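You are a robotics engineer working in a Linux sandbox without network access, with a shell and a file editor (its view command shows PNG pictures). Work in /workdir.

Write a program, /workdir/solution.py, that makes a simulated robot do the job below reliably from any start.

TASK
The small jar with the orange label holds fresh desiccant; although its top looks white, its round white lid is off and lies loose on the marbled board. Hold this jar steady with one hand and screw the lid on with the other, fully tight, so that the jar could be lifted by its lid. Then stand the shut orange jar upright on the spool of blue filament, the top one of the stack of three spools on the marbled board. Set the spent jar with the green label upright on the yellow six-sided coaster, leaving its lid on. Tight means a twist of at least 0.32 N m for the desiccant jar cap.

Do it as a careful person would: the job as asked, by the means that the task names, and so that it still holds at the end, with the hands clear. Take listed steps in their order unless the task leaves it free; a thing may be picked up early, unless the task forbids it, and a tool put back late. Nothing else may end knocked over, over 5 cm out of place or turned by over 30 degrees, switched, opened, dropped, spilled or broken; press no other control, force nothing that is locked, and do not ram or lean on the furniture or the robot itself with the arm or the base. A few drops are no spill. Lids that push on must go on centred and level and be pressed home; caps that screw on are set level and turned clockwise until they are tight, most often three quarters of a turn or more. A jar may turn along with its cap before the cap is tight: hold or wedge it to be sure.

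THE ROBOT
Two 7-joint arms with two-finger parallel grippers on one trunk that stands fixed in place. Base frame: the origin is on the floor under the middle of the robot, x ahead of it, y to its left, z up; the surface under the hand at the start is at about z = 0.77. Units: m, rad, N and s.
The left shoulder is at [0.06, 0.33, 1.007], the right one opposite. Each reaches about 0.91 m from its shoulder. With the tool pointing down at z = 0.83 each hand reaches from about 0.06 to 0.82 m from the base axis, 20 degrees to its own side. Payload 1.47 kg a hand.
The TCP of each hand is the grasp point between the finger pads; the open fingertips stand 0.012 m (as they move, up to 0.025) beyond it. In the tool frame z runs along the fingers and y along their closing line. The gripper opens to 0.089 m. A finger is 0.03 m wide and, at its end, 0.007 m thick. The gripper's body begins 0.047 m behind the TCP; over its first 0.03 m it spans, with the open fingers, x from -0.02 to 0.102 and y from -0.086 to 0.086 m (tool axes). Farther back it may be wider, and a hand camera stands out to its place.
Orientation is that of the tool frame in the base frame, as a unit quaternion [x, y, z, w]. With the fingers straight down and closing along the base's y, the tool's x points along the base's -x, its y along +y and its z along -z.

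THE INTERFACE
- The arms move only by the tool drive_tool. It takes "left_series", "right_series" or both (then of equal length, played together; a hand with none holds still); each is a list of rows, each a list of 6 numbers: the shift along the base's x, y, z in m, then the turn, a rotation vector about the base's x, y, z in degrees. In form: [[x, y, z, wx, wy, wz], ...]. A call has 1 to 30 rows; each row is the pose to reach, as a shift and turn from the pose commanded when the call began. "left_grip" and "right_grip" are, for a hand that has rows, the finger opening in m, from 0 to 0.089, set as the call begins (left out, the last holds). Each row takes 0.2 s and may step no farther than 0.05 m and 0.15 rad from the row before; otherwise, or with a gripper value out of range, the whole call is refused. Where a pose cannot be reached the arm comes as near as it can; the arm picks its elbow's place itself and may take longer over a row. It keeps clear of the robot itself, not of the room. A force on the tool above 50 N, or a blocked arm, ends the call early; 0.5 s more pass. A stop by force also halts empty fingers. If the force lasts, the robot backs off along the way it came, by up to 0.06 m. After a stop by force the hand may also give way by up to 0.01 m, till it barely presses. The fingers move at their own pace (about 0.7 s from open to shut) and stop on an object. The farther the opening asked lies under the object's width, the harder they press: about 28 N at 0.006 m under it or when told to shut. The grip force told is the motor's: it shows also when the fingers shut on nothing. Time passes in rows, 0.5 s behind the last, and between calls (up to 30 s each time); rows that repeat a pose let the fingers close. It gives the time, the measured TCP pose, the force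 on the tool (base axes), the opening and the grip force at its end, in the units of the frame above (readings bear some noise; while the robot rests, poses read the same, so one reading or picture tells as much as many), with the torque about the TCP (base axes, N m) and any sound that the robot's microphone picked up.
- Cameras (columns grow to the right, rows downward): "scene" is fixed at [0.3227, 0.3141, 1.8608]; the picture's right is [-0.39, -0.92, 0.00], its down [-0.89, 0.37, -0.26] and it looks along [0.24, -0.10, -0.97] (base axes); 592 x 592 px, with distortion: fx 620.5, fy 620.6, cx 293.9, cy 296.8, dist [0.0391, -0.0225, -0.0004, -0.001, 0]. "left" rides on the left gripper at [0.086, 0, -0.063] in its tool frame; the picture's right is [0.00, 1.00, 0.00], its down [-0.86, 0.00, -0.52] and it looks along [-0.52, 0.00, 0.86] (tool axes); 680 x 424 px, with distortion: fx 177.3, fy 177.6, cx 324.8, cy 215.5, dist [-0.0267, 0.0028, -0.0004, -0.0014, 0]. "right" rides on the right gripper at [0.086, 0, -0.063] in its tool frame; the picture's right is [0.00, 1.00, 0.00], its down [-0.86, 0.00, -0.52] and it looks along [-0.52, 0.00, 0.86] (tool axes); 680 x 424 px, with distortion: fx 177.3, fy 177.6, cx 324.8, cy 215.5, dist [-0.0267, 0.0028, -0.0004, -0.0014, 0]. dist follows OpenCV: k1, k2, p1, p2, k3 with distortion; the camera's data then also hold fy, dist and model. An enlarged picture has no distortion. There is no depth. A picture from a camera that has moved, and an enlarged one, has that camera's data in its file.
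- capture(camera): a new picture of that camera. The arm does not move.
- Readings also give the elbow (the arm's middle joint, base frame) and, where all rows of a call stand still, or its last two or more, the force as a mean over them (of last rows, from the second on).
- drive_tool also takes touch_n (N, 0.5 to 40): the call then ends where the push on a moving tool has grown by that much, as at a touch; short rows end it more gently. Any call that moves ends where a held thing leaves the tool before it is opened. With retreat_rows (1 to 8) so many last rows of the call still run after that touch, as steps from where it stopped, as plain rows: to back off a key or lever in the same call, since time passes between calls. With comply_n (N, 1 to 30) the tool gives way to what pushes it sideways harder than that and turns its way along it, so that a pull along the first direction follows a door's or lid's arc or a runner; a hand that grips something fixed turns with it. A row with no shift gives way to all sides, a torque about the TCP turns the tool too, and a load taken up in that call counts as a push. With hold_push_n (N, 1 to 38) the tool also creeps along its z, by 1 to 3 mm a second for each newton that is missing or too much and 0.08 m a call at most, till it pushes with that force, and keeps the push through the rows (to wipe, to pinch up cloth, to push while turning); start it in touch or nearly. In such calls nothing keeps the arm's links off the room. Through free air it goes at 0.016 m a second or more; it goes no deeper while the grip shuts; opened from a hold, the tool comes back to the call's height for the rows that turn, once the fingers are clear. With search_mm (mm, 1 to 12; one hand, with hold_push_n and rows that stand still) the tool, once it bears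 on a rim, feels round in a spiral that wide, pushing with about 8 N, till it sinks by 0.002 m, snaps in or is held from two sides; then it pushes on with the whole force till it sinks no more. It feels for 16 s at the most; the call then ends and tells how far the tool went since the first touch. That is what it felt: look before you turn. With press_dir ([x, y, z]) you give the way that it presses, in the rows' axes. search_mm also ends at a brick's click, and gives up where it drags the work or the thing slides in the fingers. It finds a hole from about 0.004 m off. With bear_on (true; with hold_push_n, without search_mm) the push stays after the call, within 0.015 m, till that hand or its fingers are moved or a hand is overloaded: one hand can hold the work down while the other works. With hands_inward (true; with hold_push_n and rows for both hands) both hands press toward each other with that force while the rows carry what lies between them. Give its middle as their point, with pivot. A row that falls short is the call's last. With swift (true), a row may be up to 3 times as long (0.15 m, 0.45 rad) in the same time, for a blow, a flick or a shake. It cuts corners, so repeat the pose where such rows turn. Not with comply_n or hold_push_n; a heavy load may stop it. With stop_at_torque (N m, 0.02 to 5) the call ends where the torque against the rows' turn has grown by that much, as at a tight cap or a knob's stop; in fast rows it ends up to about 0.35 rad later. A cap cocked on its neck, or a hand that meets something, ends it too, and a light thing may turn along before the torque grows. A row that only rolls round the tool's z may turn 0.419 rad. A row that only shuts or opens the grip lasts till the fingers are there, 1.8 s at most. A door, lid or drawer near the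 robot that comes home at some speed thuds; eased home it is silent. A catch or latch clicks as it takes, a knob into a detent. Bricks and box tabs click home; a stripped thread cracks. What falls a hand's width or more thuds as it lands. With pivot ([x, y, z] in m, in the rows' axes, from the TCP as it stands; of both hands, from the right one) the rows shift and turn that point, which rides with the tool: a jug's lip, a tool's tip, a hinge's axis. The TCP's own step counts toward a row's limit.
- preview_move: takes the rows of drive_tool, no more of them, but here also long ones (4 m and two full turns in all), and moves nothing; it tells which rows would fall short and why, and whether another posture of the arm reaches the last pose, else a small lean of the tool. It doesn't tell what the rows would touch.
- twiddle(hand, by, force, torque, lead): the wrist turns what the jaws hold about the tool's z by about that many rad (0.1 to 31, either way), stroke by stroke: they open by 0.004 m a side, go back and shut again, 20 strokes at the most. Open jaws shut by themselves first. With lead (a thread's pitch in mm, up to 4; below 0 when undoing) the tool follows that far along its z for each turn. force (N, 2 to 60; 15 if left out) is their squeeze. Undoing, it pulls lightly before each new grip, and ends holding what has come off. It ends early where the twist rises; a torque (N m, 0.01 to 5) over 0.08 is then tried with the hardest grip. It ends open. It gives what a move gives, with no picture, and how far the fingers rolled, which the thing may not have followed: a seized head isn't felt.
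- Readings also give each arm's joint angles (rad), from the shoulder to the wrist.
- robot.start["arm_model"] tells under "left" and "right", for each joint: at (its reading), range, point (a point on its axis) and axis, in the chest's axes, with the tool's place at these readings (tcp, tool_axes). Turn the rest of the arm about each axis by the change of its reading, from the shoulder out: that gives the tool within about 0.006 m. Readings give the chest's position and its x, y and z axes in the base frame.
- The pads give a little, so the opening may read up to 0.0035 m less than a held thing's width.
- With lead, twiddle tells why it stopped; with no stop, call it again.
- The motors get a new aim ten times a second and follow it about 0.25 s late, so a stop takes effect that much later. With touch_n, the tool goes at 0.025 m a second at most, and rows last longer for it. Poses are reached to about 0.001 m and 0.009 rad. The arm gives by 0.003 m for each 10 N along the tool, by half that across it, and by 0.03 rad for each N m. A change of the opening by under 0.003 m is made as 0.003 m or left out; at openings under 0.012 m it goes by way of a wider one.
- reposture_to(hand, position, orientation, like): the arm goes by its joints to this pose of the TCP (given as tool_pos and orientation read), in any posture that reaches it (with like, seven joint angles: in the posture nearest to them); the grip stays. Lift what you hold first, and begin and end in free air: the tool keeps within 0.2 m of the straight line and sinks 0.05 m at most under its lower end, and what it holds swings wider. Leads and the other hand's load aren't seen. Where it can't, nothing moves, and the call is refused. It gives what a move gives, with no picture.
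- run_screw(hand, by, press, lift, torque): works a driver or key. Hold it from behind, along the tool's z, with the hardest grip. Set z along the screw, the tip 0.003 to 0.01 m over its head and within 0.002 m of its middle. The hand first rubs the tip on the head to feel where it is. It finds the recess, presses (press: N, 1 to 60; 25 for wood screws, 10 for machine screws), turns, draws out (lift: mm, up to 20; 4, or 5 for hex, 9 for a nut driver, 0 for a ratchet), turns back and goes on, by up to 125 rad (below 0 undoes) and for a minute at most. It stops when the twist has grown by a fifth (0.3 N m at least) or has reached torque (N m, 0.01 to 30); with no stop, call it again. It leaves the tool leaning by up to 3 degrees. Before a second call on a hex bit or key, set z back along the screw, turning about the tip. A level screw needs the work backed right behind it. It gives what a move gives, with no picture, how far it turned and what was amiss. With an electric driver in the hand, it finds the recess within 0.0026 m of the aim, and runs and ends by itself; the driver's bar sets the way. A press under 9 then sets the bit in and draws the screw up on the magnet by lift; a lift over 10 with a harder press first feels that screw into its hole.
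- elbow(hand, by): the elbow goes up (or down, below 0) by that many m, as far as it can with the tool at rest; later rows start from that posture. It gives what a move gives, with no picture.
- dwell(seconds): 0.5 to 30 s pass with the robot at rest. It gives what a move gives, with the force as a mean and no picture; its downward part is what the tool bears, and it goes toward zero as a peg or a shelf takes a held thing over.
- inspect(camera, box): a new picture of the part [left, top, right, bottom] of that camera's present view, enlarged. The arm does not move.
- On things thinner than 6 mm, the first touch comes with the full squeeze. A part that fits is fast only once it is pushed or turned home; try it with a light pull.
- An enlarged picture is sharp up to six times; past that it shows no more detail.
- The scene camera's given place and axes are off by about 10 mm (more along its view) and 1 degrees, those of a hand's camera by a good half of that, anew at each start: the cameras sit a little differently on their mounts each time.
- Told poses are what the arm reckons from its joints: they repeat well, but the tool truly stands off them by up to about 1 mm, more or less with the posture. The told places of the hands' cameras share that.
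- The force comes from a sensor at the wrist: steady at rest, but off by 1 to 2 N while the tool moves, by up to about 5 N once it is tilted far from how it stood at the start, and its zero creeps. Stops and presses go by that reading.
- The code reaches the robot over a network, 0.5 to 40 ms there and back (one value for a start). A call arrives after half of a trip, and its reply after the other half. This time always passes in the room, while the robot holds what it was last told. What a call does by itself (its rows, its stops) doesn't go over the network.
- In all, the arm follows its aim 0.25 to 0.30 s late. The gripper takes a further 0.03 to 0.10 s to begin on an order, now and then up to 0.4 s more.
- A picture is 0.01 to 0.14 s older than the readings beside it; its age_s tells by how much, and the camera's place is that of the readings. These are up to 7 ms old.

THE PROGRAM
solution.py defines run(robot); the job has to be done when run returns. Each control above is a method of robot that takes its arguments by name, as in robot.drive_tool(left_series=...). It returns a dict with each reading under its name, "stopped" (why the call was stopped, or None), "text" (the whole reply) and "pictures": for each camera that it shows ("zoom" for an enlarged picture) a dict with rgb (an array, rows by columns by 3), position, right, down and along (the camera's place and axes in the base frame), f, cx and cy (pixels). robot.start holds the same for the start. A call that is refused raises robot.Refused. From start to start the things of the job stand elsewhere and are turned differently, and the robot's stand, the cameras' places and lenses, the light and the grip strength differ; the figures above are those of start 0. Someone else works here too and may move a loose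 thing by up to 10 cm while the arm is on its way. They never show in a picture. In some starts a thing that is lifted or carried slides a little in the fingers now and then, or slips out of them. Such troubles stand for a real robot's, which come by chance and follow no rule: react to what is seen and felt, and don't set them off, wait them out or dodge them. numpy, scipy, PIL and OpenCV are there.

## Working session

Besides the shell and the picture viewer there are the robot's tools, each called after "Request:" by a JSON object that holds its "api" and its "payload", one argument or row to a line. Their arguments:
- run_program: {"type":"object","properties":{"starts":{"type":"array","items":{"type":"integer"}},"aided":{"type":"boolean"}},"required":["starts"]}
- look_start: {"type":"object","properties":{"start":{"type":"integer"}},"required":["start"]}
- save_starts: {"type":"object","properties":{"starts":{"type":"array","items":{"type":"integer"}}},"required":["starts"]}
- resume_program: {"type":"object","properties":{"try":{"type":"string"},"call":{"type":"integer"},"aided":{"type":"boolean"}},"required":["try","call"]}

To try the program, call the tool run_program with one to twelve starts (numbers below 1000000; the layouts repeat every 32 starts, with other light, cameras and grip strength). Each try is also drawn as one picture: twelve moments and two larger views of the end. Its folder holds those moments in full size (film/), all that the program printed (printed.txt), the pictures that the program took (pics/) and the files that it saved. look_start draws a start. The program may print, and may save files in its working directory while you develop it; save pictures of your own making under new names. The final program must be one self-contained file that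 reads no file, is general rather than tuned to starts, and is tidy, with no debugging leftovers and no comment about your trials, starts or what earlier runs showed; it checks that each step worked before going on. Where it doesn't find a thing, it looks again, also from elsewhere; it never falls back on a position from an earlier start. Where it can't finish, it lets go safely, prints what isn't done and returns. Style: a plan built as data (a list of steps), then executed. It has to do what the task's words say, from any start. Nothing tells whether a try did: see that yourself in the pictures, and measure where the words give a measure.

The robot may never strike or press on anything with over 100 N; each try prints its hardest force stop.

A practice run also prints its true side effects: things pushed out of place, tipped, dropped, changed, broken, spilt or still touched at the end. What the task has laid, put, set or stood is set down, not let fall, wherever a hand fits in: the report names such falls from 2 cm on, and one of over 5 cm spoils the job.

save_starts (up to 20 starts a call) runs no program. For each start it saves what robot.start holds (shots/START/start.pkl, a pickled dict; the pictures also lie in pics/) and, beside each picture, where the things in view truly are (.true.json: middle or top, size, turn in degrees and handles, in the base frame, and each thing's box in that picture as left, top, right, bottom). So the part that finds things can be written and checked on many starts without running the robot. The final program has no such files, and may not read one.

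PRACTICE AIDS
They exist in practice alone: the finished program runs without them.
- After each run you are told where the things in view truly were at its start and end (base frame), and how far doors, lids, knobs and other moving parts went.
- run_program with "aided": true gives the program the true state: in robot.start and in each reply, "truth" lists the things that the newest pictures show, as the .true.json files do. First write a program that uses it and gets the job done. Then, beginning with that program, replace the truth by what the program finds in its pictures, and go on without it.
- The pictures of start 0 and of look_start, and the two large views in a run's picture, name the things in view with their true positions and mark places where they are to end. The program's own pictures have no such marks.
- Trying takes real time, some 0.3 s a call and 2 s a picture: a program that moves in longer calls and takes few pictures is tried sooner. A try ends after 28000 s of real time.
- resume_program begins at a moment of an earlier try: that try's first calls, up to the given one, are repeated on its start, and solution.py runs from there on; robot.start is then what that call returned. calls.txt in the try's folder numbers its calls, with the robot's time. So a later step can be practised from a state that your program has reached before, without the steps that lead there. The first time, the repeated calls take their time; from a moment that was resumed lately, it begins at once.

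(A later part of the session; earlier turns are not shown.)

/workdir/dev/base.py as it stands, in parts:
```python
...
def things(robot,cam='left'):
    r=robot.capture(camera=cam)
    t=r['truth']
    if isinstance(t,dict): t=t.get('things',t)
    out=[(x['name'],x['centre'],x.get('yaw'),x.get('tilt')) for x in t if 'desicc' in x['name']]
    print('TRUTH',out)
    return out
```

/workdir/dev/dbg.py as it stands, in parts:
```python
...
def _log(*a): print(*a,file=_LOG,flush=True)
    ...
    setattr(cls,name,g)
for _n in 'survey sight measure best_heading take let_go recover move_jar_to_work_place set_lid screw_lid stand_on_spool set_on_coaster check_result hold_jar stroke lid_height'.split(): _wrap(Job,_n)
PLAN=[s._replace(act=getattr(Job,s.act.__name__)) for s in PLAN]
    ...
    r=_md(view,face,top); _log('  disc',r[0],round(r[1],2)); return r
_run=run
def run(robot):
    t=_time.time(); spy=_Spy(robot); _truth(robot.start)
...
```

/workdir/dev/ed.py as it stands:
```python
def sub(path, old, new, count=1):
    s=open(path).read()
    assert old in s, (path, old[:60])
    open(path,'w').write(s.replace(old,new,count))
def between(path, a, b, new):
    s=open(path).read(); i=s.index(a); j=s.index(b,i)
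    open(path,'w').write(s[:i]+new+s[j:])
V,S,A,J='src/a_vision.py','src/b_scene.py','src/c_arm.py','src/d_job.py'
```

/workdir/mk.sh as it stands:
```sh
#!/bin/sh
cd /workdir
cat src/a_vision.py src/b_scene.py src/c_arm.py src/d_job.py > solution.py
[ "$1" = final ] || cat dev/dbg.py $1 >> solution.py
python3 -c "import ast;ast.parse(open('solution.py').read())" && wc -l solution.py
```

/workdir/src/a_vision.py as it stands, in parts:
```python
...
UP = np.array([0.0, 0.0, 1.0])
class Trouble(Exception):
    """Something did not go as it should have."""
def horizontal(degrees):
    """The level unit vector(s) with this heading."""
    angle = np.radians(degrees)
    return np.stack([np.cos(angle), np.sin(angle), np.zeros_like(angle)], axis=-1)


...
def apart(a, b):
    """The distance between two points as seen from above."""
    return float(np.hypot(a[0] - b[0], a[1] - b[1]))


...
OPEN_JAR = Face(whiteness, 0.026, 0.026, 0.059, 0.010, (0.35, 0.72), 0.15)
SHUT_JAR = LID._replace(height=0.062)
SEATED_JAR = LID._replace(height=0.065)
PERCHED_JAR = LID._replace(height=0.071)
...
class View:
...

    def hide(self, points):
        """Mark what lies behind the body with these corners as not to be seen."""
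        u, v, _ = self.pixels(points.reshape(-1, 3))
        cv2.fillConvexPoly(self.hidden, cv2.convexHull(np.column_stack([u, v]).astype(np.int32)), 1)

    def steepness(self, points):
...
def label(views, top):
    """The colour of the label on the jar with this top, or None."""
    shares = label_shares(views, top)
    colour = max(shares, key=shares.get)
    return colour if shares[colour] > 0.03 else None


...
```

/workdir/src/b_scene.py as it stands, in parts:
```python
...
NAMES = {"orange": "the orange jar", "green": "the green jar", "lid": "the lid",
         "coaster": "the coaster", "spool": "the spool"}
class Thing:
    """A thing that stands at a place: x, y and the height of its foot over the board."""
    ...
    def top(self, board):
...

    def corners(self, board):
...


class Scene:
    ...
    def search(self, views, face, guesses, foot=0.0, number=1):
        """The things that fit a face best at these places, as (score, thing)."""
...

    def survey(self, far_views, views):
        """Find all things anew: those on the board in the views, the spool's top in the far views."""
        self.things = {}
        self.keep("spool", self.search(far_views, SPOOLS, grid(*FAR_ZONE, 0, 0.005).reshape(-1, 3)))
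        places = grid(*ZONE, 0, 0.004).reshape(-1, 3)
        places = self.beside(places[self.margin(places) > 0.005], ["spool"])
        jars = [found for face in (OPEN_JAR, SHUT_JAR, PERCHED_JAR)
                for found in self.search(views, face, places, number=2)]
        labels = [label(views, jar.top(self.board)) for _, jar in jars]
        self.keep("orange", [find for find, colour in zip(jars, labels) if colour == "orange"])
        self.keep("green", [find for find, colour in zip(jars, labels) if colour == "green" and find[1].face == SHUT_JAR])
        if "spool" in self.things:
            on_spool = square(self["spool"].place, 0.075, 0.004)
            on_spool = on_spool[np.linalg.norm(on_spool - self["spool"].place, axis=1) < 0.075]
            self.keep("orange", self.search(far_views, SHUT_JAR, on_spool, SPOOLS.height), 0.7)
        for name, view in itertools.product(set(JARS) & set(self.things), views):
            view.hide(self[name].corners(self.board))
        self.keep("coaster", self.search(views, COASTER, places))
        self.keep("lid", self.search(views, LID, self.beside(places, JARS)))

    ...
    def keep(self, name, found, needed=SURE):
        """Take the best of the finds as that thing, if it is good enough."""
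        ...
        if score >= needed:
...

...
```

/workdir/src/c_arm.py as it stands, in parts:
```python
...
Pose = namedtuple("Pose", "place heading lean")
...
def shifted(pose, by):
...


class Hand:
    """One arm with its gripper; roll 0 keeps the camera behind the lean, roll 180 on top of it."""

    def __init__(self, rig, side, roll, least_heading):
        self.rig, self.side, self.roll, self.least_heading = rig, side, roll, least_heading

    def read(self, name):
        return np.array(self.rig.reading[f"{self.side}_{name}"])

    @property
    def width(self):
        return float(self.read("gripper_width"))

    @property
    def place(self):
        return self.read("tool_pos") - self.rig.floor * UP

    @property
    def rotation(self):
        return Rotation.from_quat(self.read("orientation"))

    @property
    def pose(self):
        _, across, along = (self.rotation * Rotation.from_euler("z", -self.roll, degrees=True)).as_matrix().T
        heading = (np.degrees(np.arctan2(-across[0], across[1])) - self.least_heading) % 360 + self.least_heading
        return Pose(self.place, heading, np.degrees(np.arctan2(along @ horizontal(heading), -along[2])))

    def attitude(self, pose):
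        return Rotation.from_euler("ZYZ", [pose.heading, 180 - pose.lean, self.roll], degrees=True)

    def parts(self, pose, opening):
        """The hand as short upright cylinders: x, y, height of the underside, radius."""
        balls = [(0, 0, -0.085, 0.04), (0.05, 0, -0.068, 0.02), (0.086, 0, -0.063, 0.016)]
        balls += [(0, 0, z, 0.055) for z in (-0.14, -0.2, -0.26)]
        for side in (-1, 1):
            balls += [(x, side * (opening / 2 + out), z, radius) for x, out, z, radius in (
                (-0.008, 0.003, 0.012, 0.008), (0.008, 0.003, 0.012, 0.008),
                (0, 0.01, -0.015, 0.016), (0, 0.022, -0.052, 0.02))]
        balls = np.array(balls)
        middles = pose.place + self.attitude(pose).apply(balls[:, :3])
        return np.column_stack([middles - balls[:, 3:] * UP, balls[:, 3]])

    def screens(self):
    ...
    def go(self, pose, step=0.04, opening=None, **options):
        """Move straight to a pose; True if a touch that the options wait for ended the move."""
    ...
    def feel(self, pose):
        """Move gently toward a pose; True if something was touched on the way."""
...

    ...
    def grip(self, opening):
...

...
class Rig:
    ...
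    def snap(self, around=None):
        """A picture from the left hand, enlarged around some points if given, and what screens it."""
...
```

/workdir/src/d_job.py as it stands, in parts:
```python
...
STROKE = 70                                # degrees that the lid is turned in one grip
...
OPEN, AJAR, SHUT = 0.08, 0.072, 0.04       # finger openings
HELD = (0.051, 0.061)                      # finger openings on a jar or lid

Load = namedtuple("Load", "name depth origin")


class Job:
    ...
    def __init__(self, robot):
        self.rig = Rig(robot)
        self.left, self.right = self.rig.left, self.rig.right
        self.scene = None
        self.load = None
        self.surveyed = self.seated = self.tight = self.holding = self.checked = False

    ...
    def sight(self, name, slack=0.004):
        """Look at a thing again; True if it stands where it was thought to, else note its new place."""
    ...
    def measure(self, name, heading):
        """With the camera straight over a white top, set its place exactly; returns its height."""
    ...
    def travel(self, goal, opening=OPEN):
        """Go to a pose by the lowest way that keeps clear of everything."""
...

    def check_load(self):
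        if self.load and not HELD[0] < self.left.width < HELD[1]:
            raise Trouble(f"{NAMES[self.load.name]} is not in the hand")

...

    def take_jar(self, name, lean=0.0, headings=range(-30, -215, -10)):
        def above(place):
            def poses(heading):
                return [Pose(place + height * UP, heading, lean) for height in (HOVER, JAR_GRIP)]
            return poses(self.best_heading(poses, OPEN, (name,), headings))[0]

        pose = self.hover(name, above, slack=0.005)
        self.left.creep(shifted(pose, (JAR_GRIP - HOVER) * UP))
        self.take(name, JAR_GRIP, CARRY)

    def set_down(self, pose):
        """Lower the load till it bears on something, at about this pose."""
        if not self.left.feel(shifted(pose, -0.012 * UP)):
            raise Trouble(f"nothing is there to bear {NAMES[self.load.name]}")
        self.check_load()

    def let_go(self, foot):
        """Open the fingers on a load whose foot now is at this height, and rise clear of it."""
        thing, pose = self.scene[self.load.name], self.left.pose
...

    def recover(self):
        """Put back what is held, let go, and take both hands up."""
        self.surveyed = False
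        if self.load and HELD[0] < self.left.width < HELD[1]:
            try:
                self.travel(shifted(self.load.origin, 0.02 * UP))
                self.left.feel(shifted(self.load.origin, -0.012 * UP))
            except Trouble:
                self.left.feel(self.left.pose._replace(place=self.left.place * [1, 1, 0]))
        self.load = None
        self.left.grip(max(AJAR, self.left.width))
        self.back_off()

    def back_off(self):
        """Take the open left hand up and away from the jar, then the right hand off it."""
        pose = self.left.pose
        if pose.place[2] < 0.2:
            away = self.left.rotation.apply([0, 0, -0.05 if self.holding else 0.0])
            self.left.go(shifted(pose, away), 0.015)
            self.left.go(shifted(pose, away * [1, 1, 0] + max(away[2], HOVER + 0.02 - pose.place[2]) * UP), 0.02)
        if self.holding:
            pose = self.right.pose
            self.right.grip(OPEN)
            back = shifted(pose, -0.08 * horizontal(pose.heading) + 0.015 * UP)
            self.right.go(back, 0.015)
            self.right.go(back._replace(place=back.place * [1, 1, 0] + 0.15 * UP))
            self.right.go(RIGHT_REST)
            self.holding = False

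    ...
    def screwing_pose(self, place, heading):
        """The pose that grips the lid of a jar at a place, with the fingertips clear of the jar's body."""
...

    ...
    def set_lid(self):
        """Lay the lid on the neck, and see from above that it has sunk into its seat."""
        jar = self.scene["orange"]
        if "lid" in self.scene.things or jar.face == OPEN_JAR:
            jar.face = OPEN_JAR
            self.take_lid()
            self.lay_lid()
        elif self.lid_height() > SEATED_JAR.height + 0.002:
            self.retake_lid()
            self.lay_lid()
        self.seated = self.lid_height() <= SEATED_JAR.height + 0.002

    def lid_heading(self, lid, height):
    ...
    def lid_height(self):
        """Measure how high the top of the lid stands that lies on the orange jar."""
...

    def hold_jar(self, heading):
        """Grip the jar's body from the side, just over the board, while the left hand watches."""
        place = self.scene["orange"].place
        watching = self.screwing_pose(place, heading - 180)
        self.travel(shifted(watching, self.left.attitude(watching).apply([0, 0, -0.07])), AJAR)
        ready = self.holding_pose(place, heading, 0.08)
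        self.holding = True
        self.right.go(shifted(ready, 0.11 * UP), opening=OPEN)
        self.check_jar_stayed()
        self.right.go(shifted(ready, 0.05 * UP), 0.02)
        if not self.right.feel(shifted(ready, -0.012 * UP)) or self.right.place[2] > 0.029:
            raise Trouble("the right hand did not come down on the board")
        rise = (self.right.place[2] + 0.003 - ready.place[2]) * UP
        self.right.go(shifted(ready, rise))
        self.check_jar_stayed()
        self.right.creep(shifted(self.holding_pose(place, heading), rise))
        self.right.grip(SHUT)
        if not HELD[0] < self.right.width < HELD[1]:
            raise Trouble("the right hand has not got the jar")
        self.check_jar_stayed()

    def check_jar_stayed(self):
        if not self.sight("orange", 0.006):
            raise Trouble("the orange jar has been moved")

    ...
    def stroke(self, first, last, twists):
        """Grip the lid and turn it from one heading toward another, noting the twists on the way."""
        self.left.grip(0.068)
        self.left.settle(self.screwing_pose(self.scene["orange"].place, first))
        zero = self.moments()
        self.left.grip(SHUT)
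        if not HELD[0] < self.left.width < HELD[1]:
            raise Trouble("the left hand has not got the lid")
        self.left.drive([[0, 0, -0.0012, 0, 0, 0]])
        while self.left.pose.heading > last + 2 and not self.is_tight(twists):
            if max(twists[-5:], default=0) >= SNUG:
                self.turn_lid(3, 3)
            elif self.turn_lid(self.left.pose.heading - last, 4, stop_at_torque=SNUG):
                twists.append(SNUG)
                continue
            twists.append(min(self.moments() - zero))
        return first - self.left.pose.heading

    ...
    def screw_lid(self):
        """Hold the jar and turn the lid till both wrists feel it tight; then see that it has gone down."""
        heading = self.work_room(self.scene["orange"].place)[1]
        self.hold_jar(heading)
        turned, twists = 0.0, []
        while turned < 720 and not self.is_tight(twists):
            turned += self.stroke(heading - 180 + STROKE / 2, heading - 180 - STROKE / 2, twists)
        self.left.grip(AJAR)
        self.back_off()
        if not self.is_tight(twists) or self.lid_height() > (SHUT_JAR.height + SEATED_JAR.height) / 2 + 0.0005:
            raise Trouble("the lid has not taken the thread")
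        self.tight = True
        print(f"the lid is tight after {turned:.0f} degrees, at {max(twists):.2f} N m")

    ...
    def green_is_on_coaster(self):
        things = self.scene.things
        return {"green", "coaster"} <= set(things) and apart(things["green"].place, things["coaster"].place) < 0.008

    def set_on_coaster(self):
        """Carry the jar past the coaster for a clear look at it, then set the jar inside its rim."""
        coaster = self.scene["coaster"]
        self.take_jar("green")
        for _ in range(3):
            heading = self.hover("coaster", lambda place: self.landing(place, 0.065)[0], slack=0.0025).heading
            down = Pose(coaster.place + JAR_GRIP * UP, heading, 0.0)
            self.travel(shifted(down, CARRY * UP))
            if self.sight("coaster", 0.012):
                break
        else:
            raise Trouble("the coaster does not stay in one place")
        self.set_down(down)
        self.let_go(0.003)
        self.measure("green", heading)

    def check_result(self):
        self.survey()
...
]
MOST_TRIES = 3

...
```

View /workdir/m0.png

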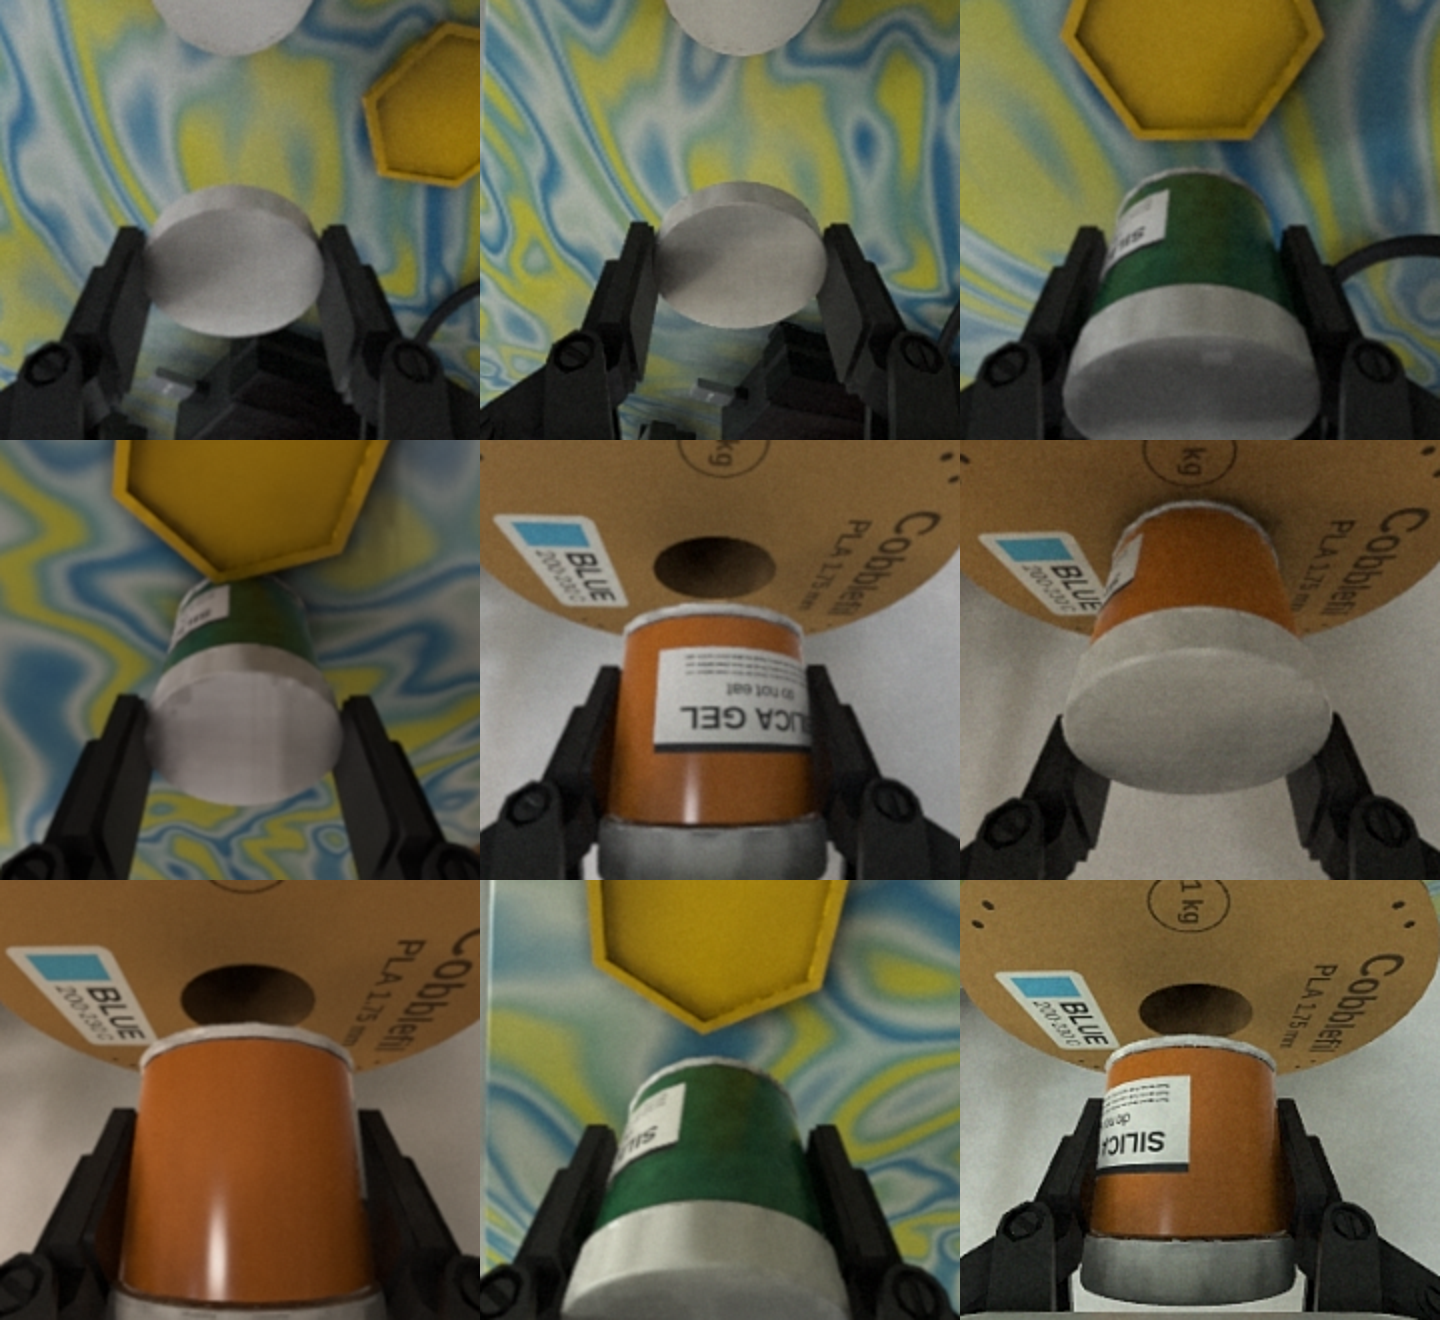

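```bash
cd /workdir && grep -n -B14 "orange': (\[0.70" runs/015_start19/log.txt | grep -v '#' | cut -c1-170 | head -24; grep -n -B4 'left the tool' runs/011_start3/log.txt | cut -c1-150 | head -30; grep -h '^! ' runs/01[1-5]*/log.txt | cut -c1-110 | sort | uniq -c | sort -rn | head -30
```

```text
489-  search h0.198 [(0.93, [0.863, 0.382, 0.0])]
490-  search h0.059 [(0.49, [0.428, 0.401, -0.0]), (0.27, [0.613, 0.058, -0.0])]
491-  search h0.062 [(0.66, [0.429, 0.406, 0.0]), (0.23, [0.609, 0.06, -0.0])]
492-  search h0.071 [(0.78, [0.427, 0.406, 0.0]), (0.4, [0.707, -0.005, 0.0])]
493-  label [0.428 0.401 0.846] {'orange': 0.01, 'green': 0.08}
494-  label [0.613 0.058 0.846] {'orange': 0.0, 'green': 0.03}
495-  label [0.429 0.406 0.849] {'orange': 0.0, 'green': 0.07}
496-  label [0.609 0.06  0.849] {'orange': 0.0, 'green': 0.03}
497-  label [0.427 0.406 0.858] {'orange': 0.0, 'green': 0.14}
498-  label [ 0.707 -0.005  0.858] {'orange': 0.51, 'green': 0.0}
499-  search h0.062 [(0.51, [0.926, 0.337, 0.198])]
500-  search h0.007 [(0.9, [0.427, 0.404, 0.0])]
501-  search h0.012 [(0.33, [0.721, 0.359, -0.0])]
502:things {'spool': ([0.8631, 0.3816, 0.0], 0.198), 'orange': ([0.7074, -0.0048, 0.0], 0.071), 'green': ([0.4292, 0.4056, 0.0], 0.062), 'coaster': ([0.4265, 0.4045, 0.0]
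66-> take lid 0.023 0.02
67-  #36 t50.0 l [0.3917, 0.2005, 0.8095] w 0.0581 F [0.1, 0.1, 0.1] Tz -0.01 -0.03 {'left_grip': 0.04}   q [-0.4, -0.1, 0.7, 2.6, 0.1, 0.6, 2.5]
68-  #37 t51.4 l [0.3911, 0.2003, 0.8283] w 0.0581 F [0.0, 0.2, -0.2] Tz -0.01 -0.02 {}   q [-0.3, -0.2, 0.7, 2.6, 0.2, 0.6, 2.5]
69-> measure orange -50.1583579943661
70:  #38 t52.5 l [0.436, 0.2362, 0.8836] w 0.0403 F [0.2, 0.1, -0.1] Tz -0.01 -0.04 {} stopped in row 4 (left hand): the held thing left the tool; the
71:! measure stopped in row 4 (left hand): the held thing left the tool; the commanded pose is now the measured one
72:! set_lid stopped in row 4 (left hand): the held thing left the tool; the commanded pose is now the measured one
     10 ! set_lid the fingers did not come down on the board beside the lid
      9 ! take the orange jar is not in the hand
      9 ! take the green jar is not in the hand
      9 ! set_on_coaster the green jar is not in the hand
      9 ! move_jar_to_work_place the orange jar is not in the hand
      7 ! set_on_coaster the coaster is not to be seen
      4 ! screw_lid the orange jar has been moved
      4 ! hold_jar the orange jar has been moved
      3 ! move_jar_to_work_place there is no room for the hand
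      3 ! best_heading there is no room for the hand
      2 ! stand_on_spool the spool is not to be seen
      2 ! sight the orange jar is no longer where it was
      2 ! sight the coaster is no longer where it was
      2 ! set_on_coaster the coaster is no longer where it was
      2 ! set_on_coaster the coaster does not stay in one place
      1 ! stand_on_spool the orange jar is not to be seen
      1 ! stand_on_spool the orange jar is no longer where it was
      1 ! stand_on_spool stopped in row 4 (left hand): the held thing left the tool; the commanded pose is now the mea
      1 ! set_lid stopped in row 4 (left hand): the held thing left the tool; the commanded pose is now the measured o
      1 ! screw_lid the orange jar is no longer where it was
      1 ! screw_lid stopped in row 9 (left hand): the torque grew by the amount asked; the commanded pose is now the m
      1 ! screw_lid stopped in row 6 (left hand): the torque grew by the amount asked; the commanded pose is now the m
      1 ! measure stopped in row 4 (left hand): the held thing left the tool; the commanded pose is now the measured o
      1 ! hold_jar the orange jar is no longer where it was
```

```bash
cd /workdir && cat > dev/st1.py <<'E'
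import re,glob,sys,ast
for f in sorted(sum([glob.glob(f'runs/{p}*/log.txt') for p in sys.argv[1:]],[])):
    L=open(f).read().split('\n'); out=[]
    for i,l in enumerate(L):
        if l.startswith('things'):
            j=max(k for k in range(i) if L[k].startswith('  search h0.198'))
            finds=[]; labs=[]
            for x in L[j:i]:
                m=re.match(r'  search h(0.059|0.062|0.065|0.071) (.*)',x)
                if m and len(ast.literal_eval(m[2]))>1: finds+=[(float(m[1]),*s) for s in ast.literal_eval(m[2])]
                m=re.match(r'  label .* (\{.*\})',x)
                if m: labs.append(ast.literal_eval(m[1]))
            r=''
            for c in('orange','green'):
                g=[(fd[1],lb[c],fd[0]) for fd,lb in zip(finds,labs) if lb[c]>0.03 and lb[c]==max(lb.values()) and (c=='orange' or fd[0] in(0.062,0.065))]
                r+=' %s %.2f/%.2f'%(c[0],*max(g)[:2]) if g else ' %s -'%c[0]
            out.append(r)
    print(f[5:-8],' |'.join(out))
E
python3 dev/st1.py 015 012
```

```text
012_start10  o 0.92/0.24 g 0.96/0.36 | o 0.94/0.12 g 0.93/0.24 | o 0.94/0.10 g 0.93/0.22 | o 0.93/0.09 g 0.94/0.23 | o 0.94/0.11 g 0.93/0.24 | o 0.94/0.10 g 0.93/0.24 | o 0.94/0.12 g 0.93/0.25 | o 0.94/0.11 g 0.94/0.24 | o 0.94/0.12 g 0.94/0.23 | o 0.94/0.10 g 0.93/0.23
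012_start11  o 0.69/0.19 g 0.95/0.33 | o 0.72/0.09 g 0.93/0.21 | o 0.73/0.09 g 0.94/0.22 | o 0.72/0.10 g 0.93/0.23 | o 0.74/0.10 g 0.93/0.22 | o 0.73/0.08 g 0.93/0.21 | o 0.74/0.10 g 0.94/0.21 | o 0.73/0.06 g 0.93/0.21 | o 0.73/0.09 g 0.92/0.22 | o 0.72/0.09 g 0.94/0.22 | o 0.73/0.07 g 0.93/0.23
012_start12  o 0.92/0.39 g 0.95/0.28 | o 0.54/0.35 g 0.78/0.14 | o 0.53/0.31 g 0.77/0.14 | o 0.55/0.47 g 0.78/0.14 | o 0.55/0.42 g 0.77/0.14 | o 0.55/0.60 g 0.78/0.14
012_start13  o 0.73/0.27 g 0.95/0.41 | o 0.77/0.28 g 0.95/0.34 | o 0.78/0.27 g 0.95/0.33 | o 0.76/0.26 g 0.96/0.35 | o 0.78/0.27 g 0.95/0.35 | o 0.75/0.24 g 0.95/0.35 | o 0.77/0.27 g 0.95/0.34 | o 0.76/0.26 g 0.95/0.34 | o 0.72/0.26 g 0.95/0.37 | o 0.71/0.27 g 0.95/0.35
012_start14  o 0.89/0.28 g 0.88/0.22 | o 0.88/0.16 g 0.87/0.12 | o 0.88/0.15 g 0.87/0.09 | o 0.88/0.15 g 0.87/0.12 | o 0.88/0.15 g 0.87/0.08 | o 0.88/0.14 g 0.87/0.11 | o 0.89/0.16 g 0.86/0.23 | o 0.88/0.14 g 0.87/0.09 | o 0.88/0.16 g 0.87/0.11 | o 0.88/0.15 g 0.87/0.12
012_start15  o 0.72/0.64 g 0.94/0.48 | o 0.88/0.46 g 0.94/0.47 | o 0.88/0.46 g 0.94/0.46 | o 0.89/0.42 g 0.94/0.44 | o 0.87/0.53 g 0.76/0.21 | o 0.87/0.51 g 0.76/0.21 | o 0.88/0.54 g 0.75/0.21 | o 0.89/0.51 g 0.76/0.10
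012_start8  o 0.85/0.34 g 0.94/0.38 | o 0.79/0.30 g 0.95/0.39 | o 0.77/0.29 g 0.95/0.38 | o 0.77/0.28 g 0.95/0.35 | o 0.79/0.35 g 0.72/0.18 | o 0.80/0.36 g 0.72/0.17 | o 0.80/0.35 g 0.72/0.17 | o 0.80/0.35 g 0.72/0.19 | o 0.79/0.35 g 0.71/0.16
012_start9  o 0.78/0.57 g 0.91/0.34 | o 0.78/0.53 g 0.91/0.37 | o 0.78/0.56 g 0.91/0.38 | o 0.77/0.57 g 0.91/0.35 | o 0.81/0.54 g 0.71/0.08 | o 0.81/0.54 g 0.71/0.08 | o 0.81/0.53 g 0.71/0.08 | o 0.81/0.53 g 0.71/0.07
015_start16  o 0.80/0.38 g 0.95/0.39 | o - g 0.94/0.42 | o - g 0.74/0.42
015_start17  o 0.70/0.40 g 0.93/0.42 | o 0.66/0.38 g 0.94/0.43 | o 0.67/0.33 g 0.94/0.43 | o 0.69/0.35 g 0.93/0.43 | o 0.65/0.34 g 0.67/0.34 | o 0.67/0.35 g 0.65/0.31 | o 0.65/0.39 g 0.67/0.31
015_start18  o 0.81/0.37 g 0.96/0.54 | o - g 0.77/0.37
015_start19  o 0.63/0.30 g 0.92/0.47 | o 0.79/0.28 g 0.93/0.47 | o 0.40/0.34 g 0.92/0.44 | o 0.37/0.25 g 0.92/0.44 | o 0.37/0.40 g 0.67/0.17 | o 0.32/0.37 g 0.67/0.16 | o 0.40/0.51 g 0.66/0.07
015_start20  o 0.89/0.18 g 0.92/0.42 | o - g 0.70/0.33
015_start21  o 0.76/0.24 g 0.95/0.38 | o - g 0.77/0.17
015_start22  o 0.70/0.45 g 0.92/0.44 | o - g 0.72/0.20
015_start23  o 0.68/0.58 g 0.93/0.51 | o 0.44/0.56 g 0.65/0.28
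015_start24  o 0.94/0.34 g 0.96/0.50 | o 0.42/0.43 g 0.82/0.24
015_start25  o 0.72/0.43 g 0.89/0.37 | o 0.46/0.40 g 0.69/0.15
015_start27  o 0.84/0.50 g 0.91/0.53 | o - g 0.65/0.17 | o - g 0.64/0.52 | o - g 0.63/0.23
015_start30  o 0.83/0.46 g 0.95/0.56 | o - g 0.76/0.16
```

```bash
cd /workdir && cp -r src /tmp/src_015 && cat > /tmp/e1.py <<'E'
exec(open('dev/ed.py').read())
sub(V,'''    def hide(self, points):
        """Mark what lies behind the body with these corners as not to be seen."""
        u, v, _ = self.pixels(points.reshape(-1, 3))
        cv2.fillConvexPoly(self.hidden, cv2.convexHull(np.column_stack([u, v]).astype(np.int32)), 1)
''','''    def outline(self, points):
        """The pixels that the body with these corners covers."""
        u, v, _ = self.pixels(points.reshape(-1, 3))
        hull = cv2.convexHull(np.column_stack([u, v]).astype(np.int32))
        return cv2.fillConvexPoly(np.zeros_like(self.hidden), hull, 1)

    def hide(self, points):
        """Mark what lies behind the body with these corners as not to be seen."""
        self.hidden |= self.outline(points)
''')
s=open(V).read()
s+='''

def changed_share(before, after):
    """The share of pixels whose colour differs by more than light and shade account for."""
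    change = after - before
    brighter = change.mean(-1)
    hue = np.linalg.norm(np.diff(change, axis=-1), axis=-1)
    return np.mean(np.hypot(hue, 0.3 * (brighter - np.median(brighter))) > 0.35)
'''
open(V,'w').write(s)
sub(S,'''        jars = [found for face in (OPEN_JAR, SHUT_JAR, PERCHED_JAR)
                for found in self.search(views, face, places, number=2)]
        labels = [label(views, jar.top(self.board)) for _, jar in jars]
        self.keep("orange", [find for find, colour in zip(jars, labels) if colour == "orange"])
        self.keep("green", [find for find, colour in zip(jars, labels) if colour == "green" and find[1].face == SHUT_JAR])
''','''        jars = [(score, jar, label(views, jar.top(self.board)))
                for face in (OPEN_JAR, SHUT_JAR, SEATED_JAR, PERCHED_JAR)
                for score, jar in self.search(views, face, places, number=2)]
        self.keep("orange", [(score, jar) for score, jar, colour in jars if colour == "orange"], 0.5)
        self.keep("green", [(score, jar) for score, jar, colour in jars
                            if colour == "green" and jar.face in (SHUT_JAR, SEATED_JAR)], 0.5)
''')
sub(J,'''Load = namedtuple("Load", "name depth origin")
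''','''SAG = 0.045                                # how far a load can slide down and still be held

# What the left hand holds: how deep its foot is under the TCP, the pose in which it was taken,
# and the pixels that it covered then with their colours (none once it has slid).
Load = namedtuple("Load", "name depth origin pixels colours")
''')
sub(J,"self.surveyed = self.seated = self.tight = self.holding = self.checked = False",
      "self.surveyed = self.seated = self.tight = self.holding = self.centred = self.checked = False")
between(J,'''    def check_load(self):''','''    def take_jar(''','''    @property
    def gripping(self):
        return HELD[0] < self.left.width < HELD[1]

    def check_load(self):
        """Make sure that the load is in the hand, and looks there as it did when it was taken."""
        load = self.load
        if load and not self.gripping:
            raise Trouble(f"{NAMES[load.name]} is not in the hand")
        if load and load.pixels is not None:
            if changed_share(load.colours, self.rig.view(*self.rig.snap()).colour[load.pixels]) > 0.2:
                raise Trouble(f"{NAMES[load.name]} has slid in the fingers")

    def take(self, name, depth, lift):
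        """Shut the fingers on a thing whose foot is this deep under the TCP, and lift it."""
        self.left.grip(SHUT)
        if not self.gripping:
            raise Trouble(f"the fingers have not got {NAMES[name]}")
        view = self.rig.view(*self.rig.snap())
        held = Thing(self.scene[name].face, self.left.place - depth * UP)
        pixels = cv2.erode(view.outline(held.corners(self.scene.board)), np.ones((7, 7))) > view.hidden
        self.load = Load(name, depth, self.left.pose, pixels, view.colour[pixels])
        self.left.go(shifted(self.left.pose, lift * UP), 0.01)
        self.check_load()

''')
sub(J,'''            raise Trouble(f"nothing is there to bear {NAMES[self.load.name]}")
        self.check_load()
''','''            raise Trouble(f"nothing is there to bear {NAMES[self.load.name]}")
        if self.left.place[2] > pose.place[2] + 0.012:
            raise Trouble(f"{NAMES[self.load.name]} has met something too early")
        self.check_load()
''')
between(J,'''    def recover(self):''','''    def back_off(''','''    def put_back(self):
        """Lower the load where it was taken from, allowing for its hanging low in the fingers."""
        load = self.load = self.load._replace(depth=self.load.depth + SAG, pixels=None)
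        if apart(self.left.place, load.origin.place) > 0.01:
            self.left.go(shifted(self.left.pose, SAG * UP), 0.015)
            self.travel(shifted(load.origin, (SAG + 0.02) * UP))
        self.left.feel(shifted(load.origin, -0.012 * UP))

    def recover(self):
        """Put back what is held, let go, and take both hands up."""
        self.surveyed = False
        if self.load and self.gripping:
            try:
                self.put_back()
            except Trouble:
                if self.gripping:
                    self.left.feel(self.left.pose._replace(place=self.left.place * [1, 1, 0]))
        self.load = None
        self.left.grip(max(AJAR, self.left.width))
        self.back_off()

''')
sub(J,'''        watching = self.screwing_pose(place, heading - 180)
        self.travel(shifted(watching, self.left.attitude(watching).apply([0, 0, -0.07])), AJAR)
        ready''','''        self.travel(Pose(place + 0.025 * horizontal(heading) + 0.16 * UP, heading - 180.0, 0.0), AJAR)
        ready''')
sub(J,'''        self.hold_jar(heading)
        turned, twists = 0.0, []
''','''        seated = self.scene["orange"].face.height
        self.hold_jar(heading)
        ready = self.screwing_pose(self.scene["orange"].place, heading - 180 + STROKE / 2)
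        self.left.go(shifted(ready, self.left.attitude(ready).apply([0, 0, -0.04])))
        turned, twists = 0.0, []
''')
sub(J,"self.lid_height() > (SHUT_JAR.height + SEATED_JAR.height) / 2 + 0.0005:","self.lid_height() > max(SHUT_JAR.height + 0.002, seated - 0.0015):")
sub(J,'''        if not HELD[0] < self.left.width < HELD[1]:
            raise Trouble("the left hand has not got the lid")''','''        if not self.gripping:
            raise Trouble("the left hand has not got the lid")''')
sub(J,'self.sight("orange", 0.006)','self.sight("orange", 0.008)')
sub(J,"SEATED_JAR.height + 0.002:","SEATED_JAR.height + 0.0025:")
sub(J,"<= SEATED_JAR.height + 0.002\n","<= SEATED_JAR.height + 0.0025\n")
sub(J,'''        return {"green", "coaster"} <= set(things) and apart(things["green"].place, things["coaster"].place) < 0.008
''','''        return (self.centred and {"green", "coaster"} <= set(things)
                and apart(things["green"].place, things["coaster"].place) < 0.015)
''')
sub(J,'''        coaster = self.scene["coaster"]
        self.take_jar("green")''','''        coaster, self.centred = self.scene["coaster"], False
        self.take_jar("green")''')
sub(J,'''        self.measure("green", heading)
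''','''        self.measure("green", heading)
        self.centred = apart(self.scene["green"].place, coaster.place) < 0.008
''')
sub(J,"MOST_TRIES = 3","MOST_TRIES = 5")
# gripping as a property of the hand
sub(J,'''    @property
    def gripping(self):
        return HELD[0] < self.left.width < HELD[1]

''','')
s=open(J).read().replace('self.gripping','self.left.gripping').replace('not HELD[0] < self.right.width < HELD[1]','not self.right.gripping')
s=s.replace('HELD = (0.051, 0.061)                      # finger openings on a jar or lid\n\n','')
open(J,'w').write(s)
sub(A,'''    @property
    def place(self):''','''    @property
    def gripping(self):
        """Whether the fingers stand as far apart as a jar or lid is wide."""
        return 0.051 < self.width < 0.061

    @property
    def place(self):''')
s=open('dev/dbg.py').read()
s=s.replace("_run=run\n","""_cs=changed_share
def changed_share(a,b):
    r=_cs(a,b); _log('  changed %.3f of %d'%(r,len(a))); return r
_run=run
""").replace("let_go recover","let_go recover put_back")
open('dev/dbg.py','w').write(s)
E
python3 /tmp/e1.py && ./mk.sh && grep -n 'HELD' src/*.py; sed -n 22,36p src/d_job.py
```

```text
1167 solution.py
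STROKE = 70                                # degrees that the lid is turned in one grip
PITCH = 0.003                              # how far the lid sinks in one turn
SNUG, TIGHT, AIM = 0.15, 0.42, 0.55        # N m: where turning slows, the least accepted, the twist sought

HOVER = 0.105                              # height of the TCP at which the fingers clear the jars
JAR_GRIP = 0.035                           # height of the TCP over the foot of a held jar
LID_GRIP = 0.023                           # the same for the lid
CARRY = 0.04                               # height at which a jar's foot is carried
FINGERTIP = 0.018                          # how far the open fingers reach beyond the TCP
OPEN, AJAR, SHUT = 0.08, 0.072, 0.04       # finger openings
SAG = 0.045                                # how far a load can slide down and still be held

# What the left hand holds: how deep its foot is under the TCP, the pose in which it was taken,
# and the pixels that it covered then with their colours (none once it has slid).
Load = namedtuple("Load", "name depth origin pixels colours")
```

Request:
{"api": "run_program", "payload": {
  "starts": [16,19,17,3,26,28,29,31,32,33,34,35],
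  "aided": true
}}

```text
start 16: the program ran to its end; ended at 220 s after 164 calls; force stops 0; side effects: none; picture: runs/016_start16/film.png
truly, at the start (base frame, m): desiccant jar middle [0.447, 0.331, 0.815], turned 151.0 degrees; filament spool middle [0.815, 0.382, 0.951], turned -10.0 degrees; desiccant jar middle [0.5, 0.42, 0.815], turned -90.0 degrees; hexagon coaster middle [0.466, 0.554, 0.789], turned -173.0 degrees; first filament printer head middle [0.646, 0.07, 0.945], slid to 0.0 (shut 0.0, open 0.235); memory stick middle [0.523, 0.03, 0.812], turned 90.0 degrees; desiccant jar cap middle [0.39, 0.2, 0.792], turned -90.0 degrees; first filament printer home button middle [0.494, -0.105, 0.821], slid to -0.0 (shut 0.0, open 0.003); first filament printer heat button middle [0.494, -0.131, 0.821], slid to -0.0 (shut 0.0, open 0.003); first filament printer feed tube middle [0.697, -0.025, 0.977]; first filament printer feed button middle [0.494, -0.156, 0.821], slid to -0.0 (shut 0.0, open 0.003); first filament printer first levelling wheel middle [0.62, 0.035, 0.853], turned to 0.0 degrees (shut -90.0, open 90.0); first filament printer gantry middle [0.707, 0.029, 0.962], slid to -0.0004 (shut -0.012, open 0.2); first filament printer extruder lever middle [0.731, 0.065, 1.011], turned to 0.0 degrees (shut 0.0, open 40.0)
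truly, at the end (base frame, m): desiccant jar middle [0.785, 0.387, 1.013], turned -75.0 degrees; filament spool middle [0.815, 0.382, 0.951], turned -10.0 degrees; desiccant jar middle [0.467, 0.554, 0.822], turned -90.0 degrees; hexagon coaster middle [0.466, 0.554, 0.789], turned -173.0 degrees; first filament printer home button middle [0.494, -0.105, 0.821], slid to -0.0 (shut 0.0, open 0.003); first filament printer heat button middle [0.494, -0.131, 0.821], slid to -0.0 (shut 0.0, open 0.003); first filament printer feed button middle [0.494, -0.156, 0.821], slid to -0.0 (shut 0.0, open 0.003); memory stick middle [0.523, 0.03, 0.812], turned 90.0 degrees; first filament printer print button middle [0.494, -0.182, 0.821], slid to -0.0 (shut 0.0, open 0.003); first filament printer stop button middle [0.494, -0.207, 0.821], slid to -0.0 (shut 0.0, open 0.003); first filament printer file button middle [0.52, -0.21, 0.836], slid to -0.0 (shut 0.0, open 0.003); first filament printer first levelling wheel middle [0.62, 0.035, 0.853], turned to 0.0 degrees (shut -90.0, open 90.0); desiccant jar cap middle [0.467, 0.554, 0.849], turned -90.0 degrees; first filament printer head middle [0.646, 0.07, 0.945], slid to 0.0 (shut 0.0, open 0.235); first filament printer second levelling wheel middle [0.62, -0.141, 0.853], turned to 0.0 degrees (shut -90.0, open 90.0); first filament printer feed tube middle [0.697, -0.025, 0.977]
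truly, parts that move: first filament printer head slides from 0 (shut) to 235 (open) mm: 0 at the start, 0 to 0 on the way, 0 at the end; first filament printer home button slides from 0 (shut) to 3 (open) mm: -0 at the start, -0 to -0 on the way, -0 at the end; first filament printer heat button slides from 0 (shut) to 3 (open) mm: -0 at the start, -0 to -0 on the way, -0 at the end; first filament printer feed button slides from 0 (shut) to 3 (open) mm: -0 at the start, -0 to -0 on the way, -0 at the end; first filament printer first levelling wheel turns from -90 (shut) to 90 (open) degrees: 0 at the start, 0 to 0 on the way, 0 at the end; first filament printer gantry slides from -12 (shut) to 200 (open) mm: -0.4 at the start, -0.4 to -0.4 on the way, -0.4 at the end; first filament printer extruder lever turns from 0 (shut) to 40 (open) degrees: 0 at the start, 0 to 0 on the way, 0 at the end; first filament printer print button slides from 0 (shut) to 3 (open) mm: -0 at the start, -0 to -0 on the way, -0 at the end
the lid is tight after 267 degrees, at 0.61 N m
all done
calls 164 real 1906

start 19: the program ran to its end; ended at 240 s after 177 calls; force stops 0; side effects: none; picture: runs/016_start19/film.png
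truly, at the start (base frame, m): desiccant jar middle [0.425, 0.272, 0.815], turned -137.0 degrees; filament spool middle [0.865, 0.382, 0.951], turned -10.0 degrees; desiccant jar middle [0.55, 0.42, 0.815], turned -90.0 degrees; hexagon coaster middle [0.427, 0.406, 0.789], turned 3.0 degrees; desiccant jar cap middle [0.55, 0.42, 0.842], turned -90.0 degrees; desiccant jar cap middle [0.44, 0.2, 0.792], turned -90.0 degrees; next key middle [0.23, 0.629, 0.791], slid to -0.0 (shut 0.0, open 0.003); desktop computer power button middle [0.31, 0.776, 0.891], slid to -0.0 (shut 0.0, open 0.003); down key middle [0.203, 0.629, 0.791], slid to -0.0 (shut 0.0, open 0.003); first filament printer head middle [0.696, 0.07, 0.945], slid to 0.0 (shut 0.0, open 0.235)
truly, at the end (base frame, m): desiccant jar middle [0.834, 0.388, 1.013], turned -18.0 degrees; filament spool middle [0.865, 0.382, 0.951], turned -10.0 degrees; desiccant jar middle [0.428, 0.407, 0.822], turned -90.0 degrees; hexagon coaster middle [0.427, 0.406, 0.789], turned 3.0 degrees; first filament printer home button middle [0.544, -0.105, 0.821], slid to -0.0 (shut 0.0, open 0.003); first filament printer heat button middle [0.544, -0.131, 0.821], slid to -0.0 (shut 0.0, open 0.003); desiccant jar cap middle [0.428, 0.407, 0.849], turned -90.0 degrees; first filament printer feed button middle [0.544, -0.156, 0.821], slid to -0.0 (shut 0.0, open 0.003); memory stick middle [0.573, 0.03, 0.812], turned 90.0 degrees; first filament printer print button middle [0.544, -0.182, 0.821], slid to -0.0 (shut 0.0, open 0.003); first filament printer stop button middle [0.544, -0.207, 0.821], slid to -0.0 (shut 0.0, open 0.003); first filament printer file button middle [0.57, -0.21, 0.836], slid to -0.0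 (shut 0.0, open 0.003); first filament printer first levelling wheel middle [0.67, 0.035, 0.853], turned to 0.0 degrees (shut -90.0, open 90.0); first filament printer head middle [0.696, 0.07, 0.945], slid to 0.0 (shut 0.0, open 0.235); first filament printer second levelling wheel middle [0.67, -0.141, 0.853], turned to 0.0 degrees (shut -90.0, open 90.0); first filament printer power switch middle [0.655, -0.198, 0.838], turned to -9.0 degrees (shut -9.0, open 9.0)
truly, parts that move: next key slides from 0 (shut) to 3 (open) mm: -0 at the start, -0 to -0 on the way, -0 at the end; desktop computer power button slides from 0 (shut) to 3 (open) mm: -0 at the start, -0 to -0 on the way, -0 at the end; down key slides from 0 (shut) to 3 (open) mm: -0 at the start, -0 to -0 on the way, -0 at the end; first filament printer head slides from 0 (shut) to 235 (open) mm: 0 at the start, 0 to 0 on the way, 0 at the end; first filament printer home button slides from 0 (shut) to 3 (open) mm: -0 at the start, -0 to -0 on the way, -0 at the end; first filament printer heat button slides from 0 (shut) to 3 (open) mm: -0 at the start, -0 to -0 on the way, -0 at the end; first filament printer feed button slides from 0 (shut) to 3 (open) mm: -0 at the start, -0 to -0 on the way, -0 at the end; first filament printer print button slides from 0 (shut) to 3 (open) mm: -0 at the start, -0 to -0 on the way, -0 at the end
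the lid is tight after 267 degrees, at 0.56 N m
stand the orange jar on the blue spool: the orange jar has slid in the fingers
all done
calls 177 real 1964

start 17: the program ran to its end; ended at 207 s after 158 calls; force stops 0; side effects: none; picture: runs/016_start17/film.png
truly, at the start (base frame, m): desiccant jar middle [0.373, 0.365, 0.815], turned 18.0 degrees; filament spool middle [0.815, 0.382, 0.951], turned -10.0 degrees; desiccant jar middle [0.5, 0.42, 0.815], turned -90.0 degrees; hexagon coaster middle [0.396, 0.551, 0.789], turned -60.0 degrees; desiccant jar cap middle [0.5, 0.42, 0.842], turned -90.0 degrees; first filament printer head middle [0.646, 0.07, 0.945], slid to 0.0 (shut 0.0, open 0.235); memory stick middle [0.523, 0.03, 0.812], turned 90.0 degrees; first filament printer home button middle [0.494, -0.105, 0.821], slid to -0.0 (shut 0.0, open 0.003); desiccant jar cap middle [0.39, 0.2, 0.792], turned -90.0 degrees; first filament printer feed tube middle [0.697, -0.025, 0.977]; first filament printer heat button middle [0.494, -0.131, 0.821], slid to -0.0 (shut 0.0, open 0.003)
truly, at the end (base frame, m): desiccant jar middle [0.789, 0.387, 1.013], turned 76.0 degrees; filament spool middle [0.815, 0.382, 0.951], turned -10.0 degrees; desiccant jar middle [0.394, 0.551, 0.822], turned -90.0 degrees; hexagon coaster middle [0.396, 0.551, 0.789], turned -60.0 degrees; first filament printer feed button middle [0.494, -0.156, 0.821], slid to -0.0 (shut 0.0, open 0.003); memory stick middle [0.523, 0.03, 0.812], turned 90.0 degrees; first filament printer print button middle [0.494, -0.182, 0.821], slid to -0.0 (shut 0.0, open 0.003); first filament printer stop button middle [0.494, -0.207, 0.821], slid to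 -0.0 (shut 0.0, open 0.003); desiccant jar cap middle [0.394, 0.551, 0.849], turned -90.0 degrees; first filament printer first levelling wheel middle [0.62, 0.035, 0.853], turned to 0.0 degrees (shut -90.0, open 90.0); first filament printer head middle [0.646, 0.07, 0.945], slid to 0.0 (shut 0.0, open 0.235); first filament printer second levelling wheel middle [0.62, -0.141, 0.853], turned to 0.0 degrees (shut -90.0, open 90.0); first filament printer feed tube middle [0.697, -0.025, 0.977]; first filament printer middle [0.68, -0.012, 1.098], turned -90.0 degrees; desiccant jar cap middle [0.789, 0.387, 1.04], turned 61.0 degrees; first filament printer gantry middle [0.707, 0.029, 0.962], slid to -0.0004 (shut -0.012, open 0.2)
truly, parts that move: first filament printer head slides from 0 (shut) to 235 (open) mm: 0 at the start, 0 to 0 on the way, 0 at the end; first filament printer home button slides from 0 (shut) to 3 (open) mm: -0 at the start, -0 to -0 on the way, -0 at the end; first filament printer heat button slides from 0 (shut) to 3 (open) mm: -0 at the start, -0 to -0 on the way, -0 at the end; first filament printer feed button slides from 0 (shut) to 3 (open) mm: -0 at the start, -0 to -0 on the way, -0 at the end; first filament printer print button slides from 0 (shut) to 3 (open) mm: -0 at the start, -0 to -0 on the way, -0 at the end; first filament printer stop button slides from 0 (shut) to 3 (open) mm: -0 at the start, -0 to -0 on the way, -0 at the end; first filament printer file button slides from 0 (shut) to 3 (open) mm: -0 at the start, -0 to -0 on the way, -0 at the end; first filament printer first levelling wheel turns from -90 (shut) to 90 (open) degrees: 0 at the start, 0 to 0 on the way, 0 at the end
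the lid is tight after 269 degrees, at 0.56 N m
all done
calls 158 real 1835

start 3: the program ran to its end; ended at 272 s after 199 calls; force stops 0; side effects: none; picture: runs/016_start3/film.png
truly, at the start (base frame, m): desiccant jar middle [0.415, 0.329, 0.815], turned 84.0 degrees; filament spool middle [0.815, 0.382, 0.951], turned -10.0 degrees; desiccant jar middle [0.5, 0.42, 0.815], turned -90.0 degrees; hexagon coaster middle [0.442, 0.546, 0.789], turned 97.0 degrees; desiccant jar cap middle [0.5, 0.42, 0.842], turned -90.0 degrees; first filament printer head middle [0.646, 0.07, 0.945], slid to 0.0 (shut 0.0, open 0.235)
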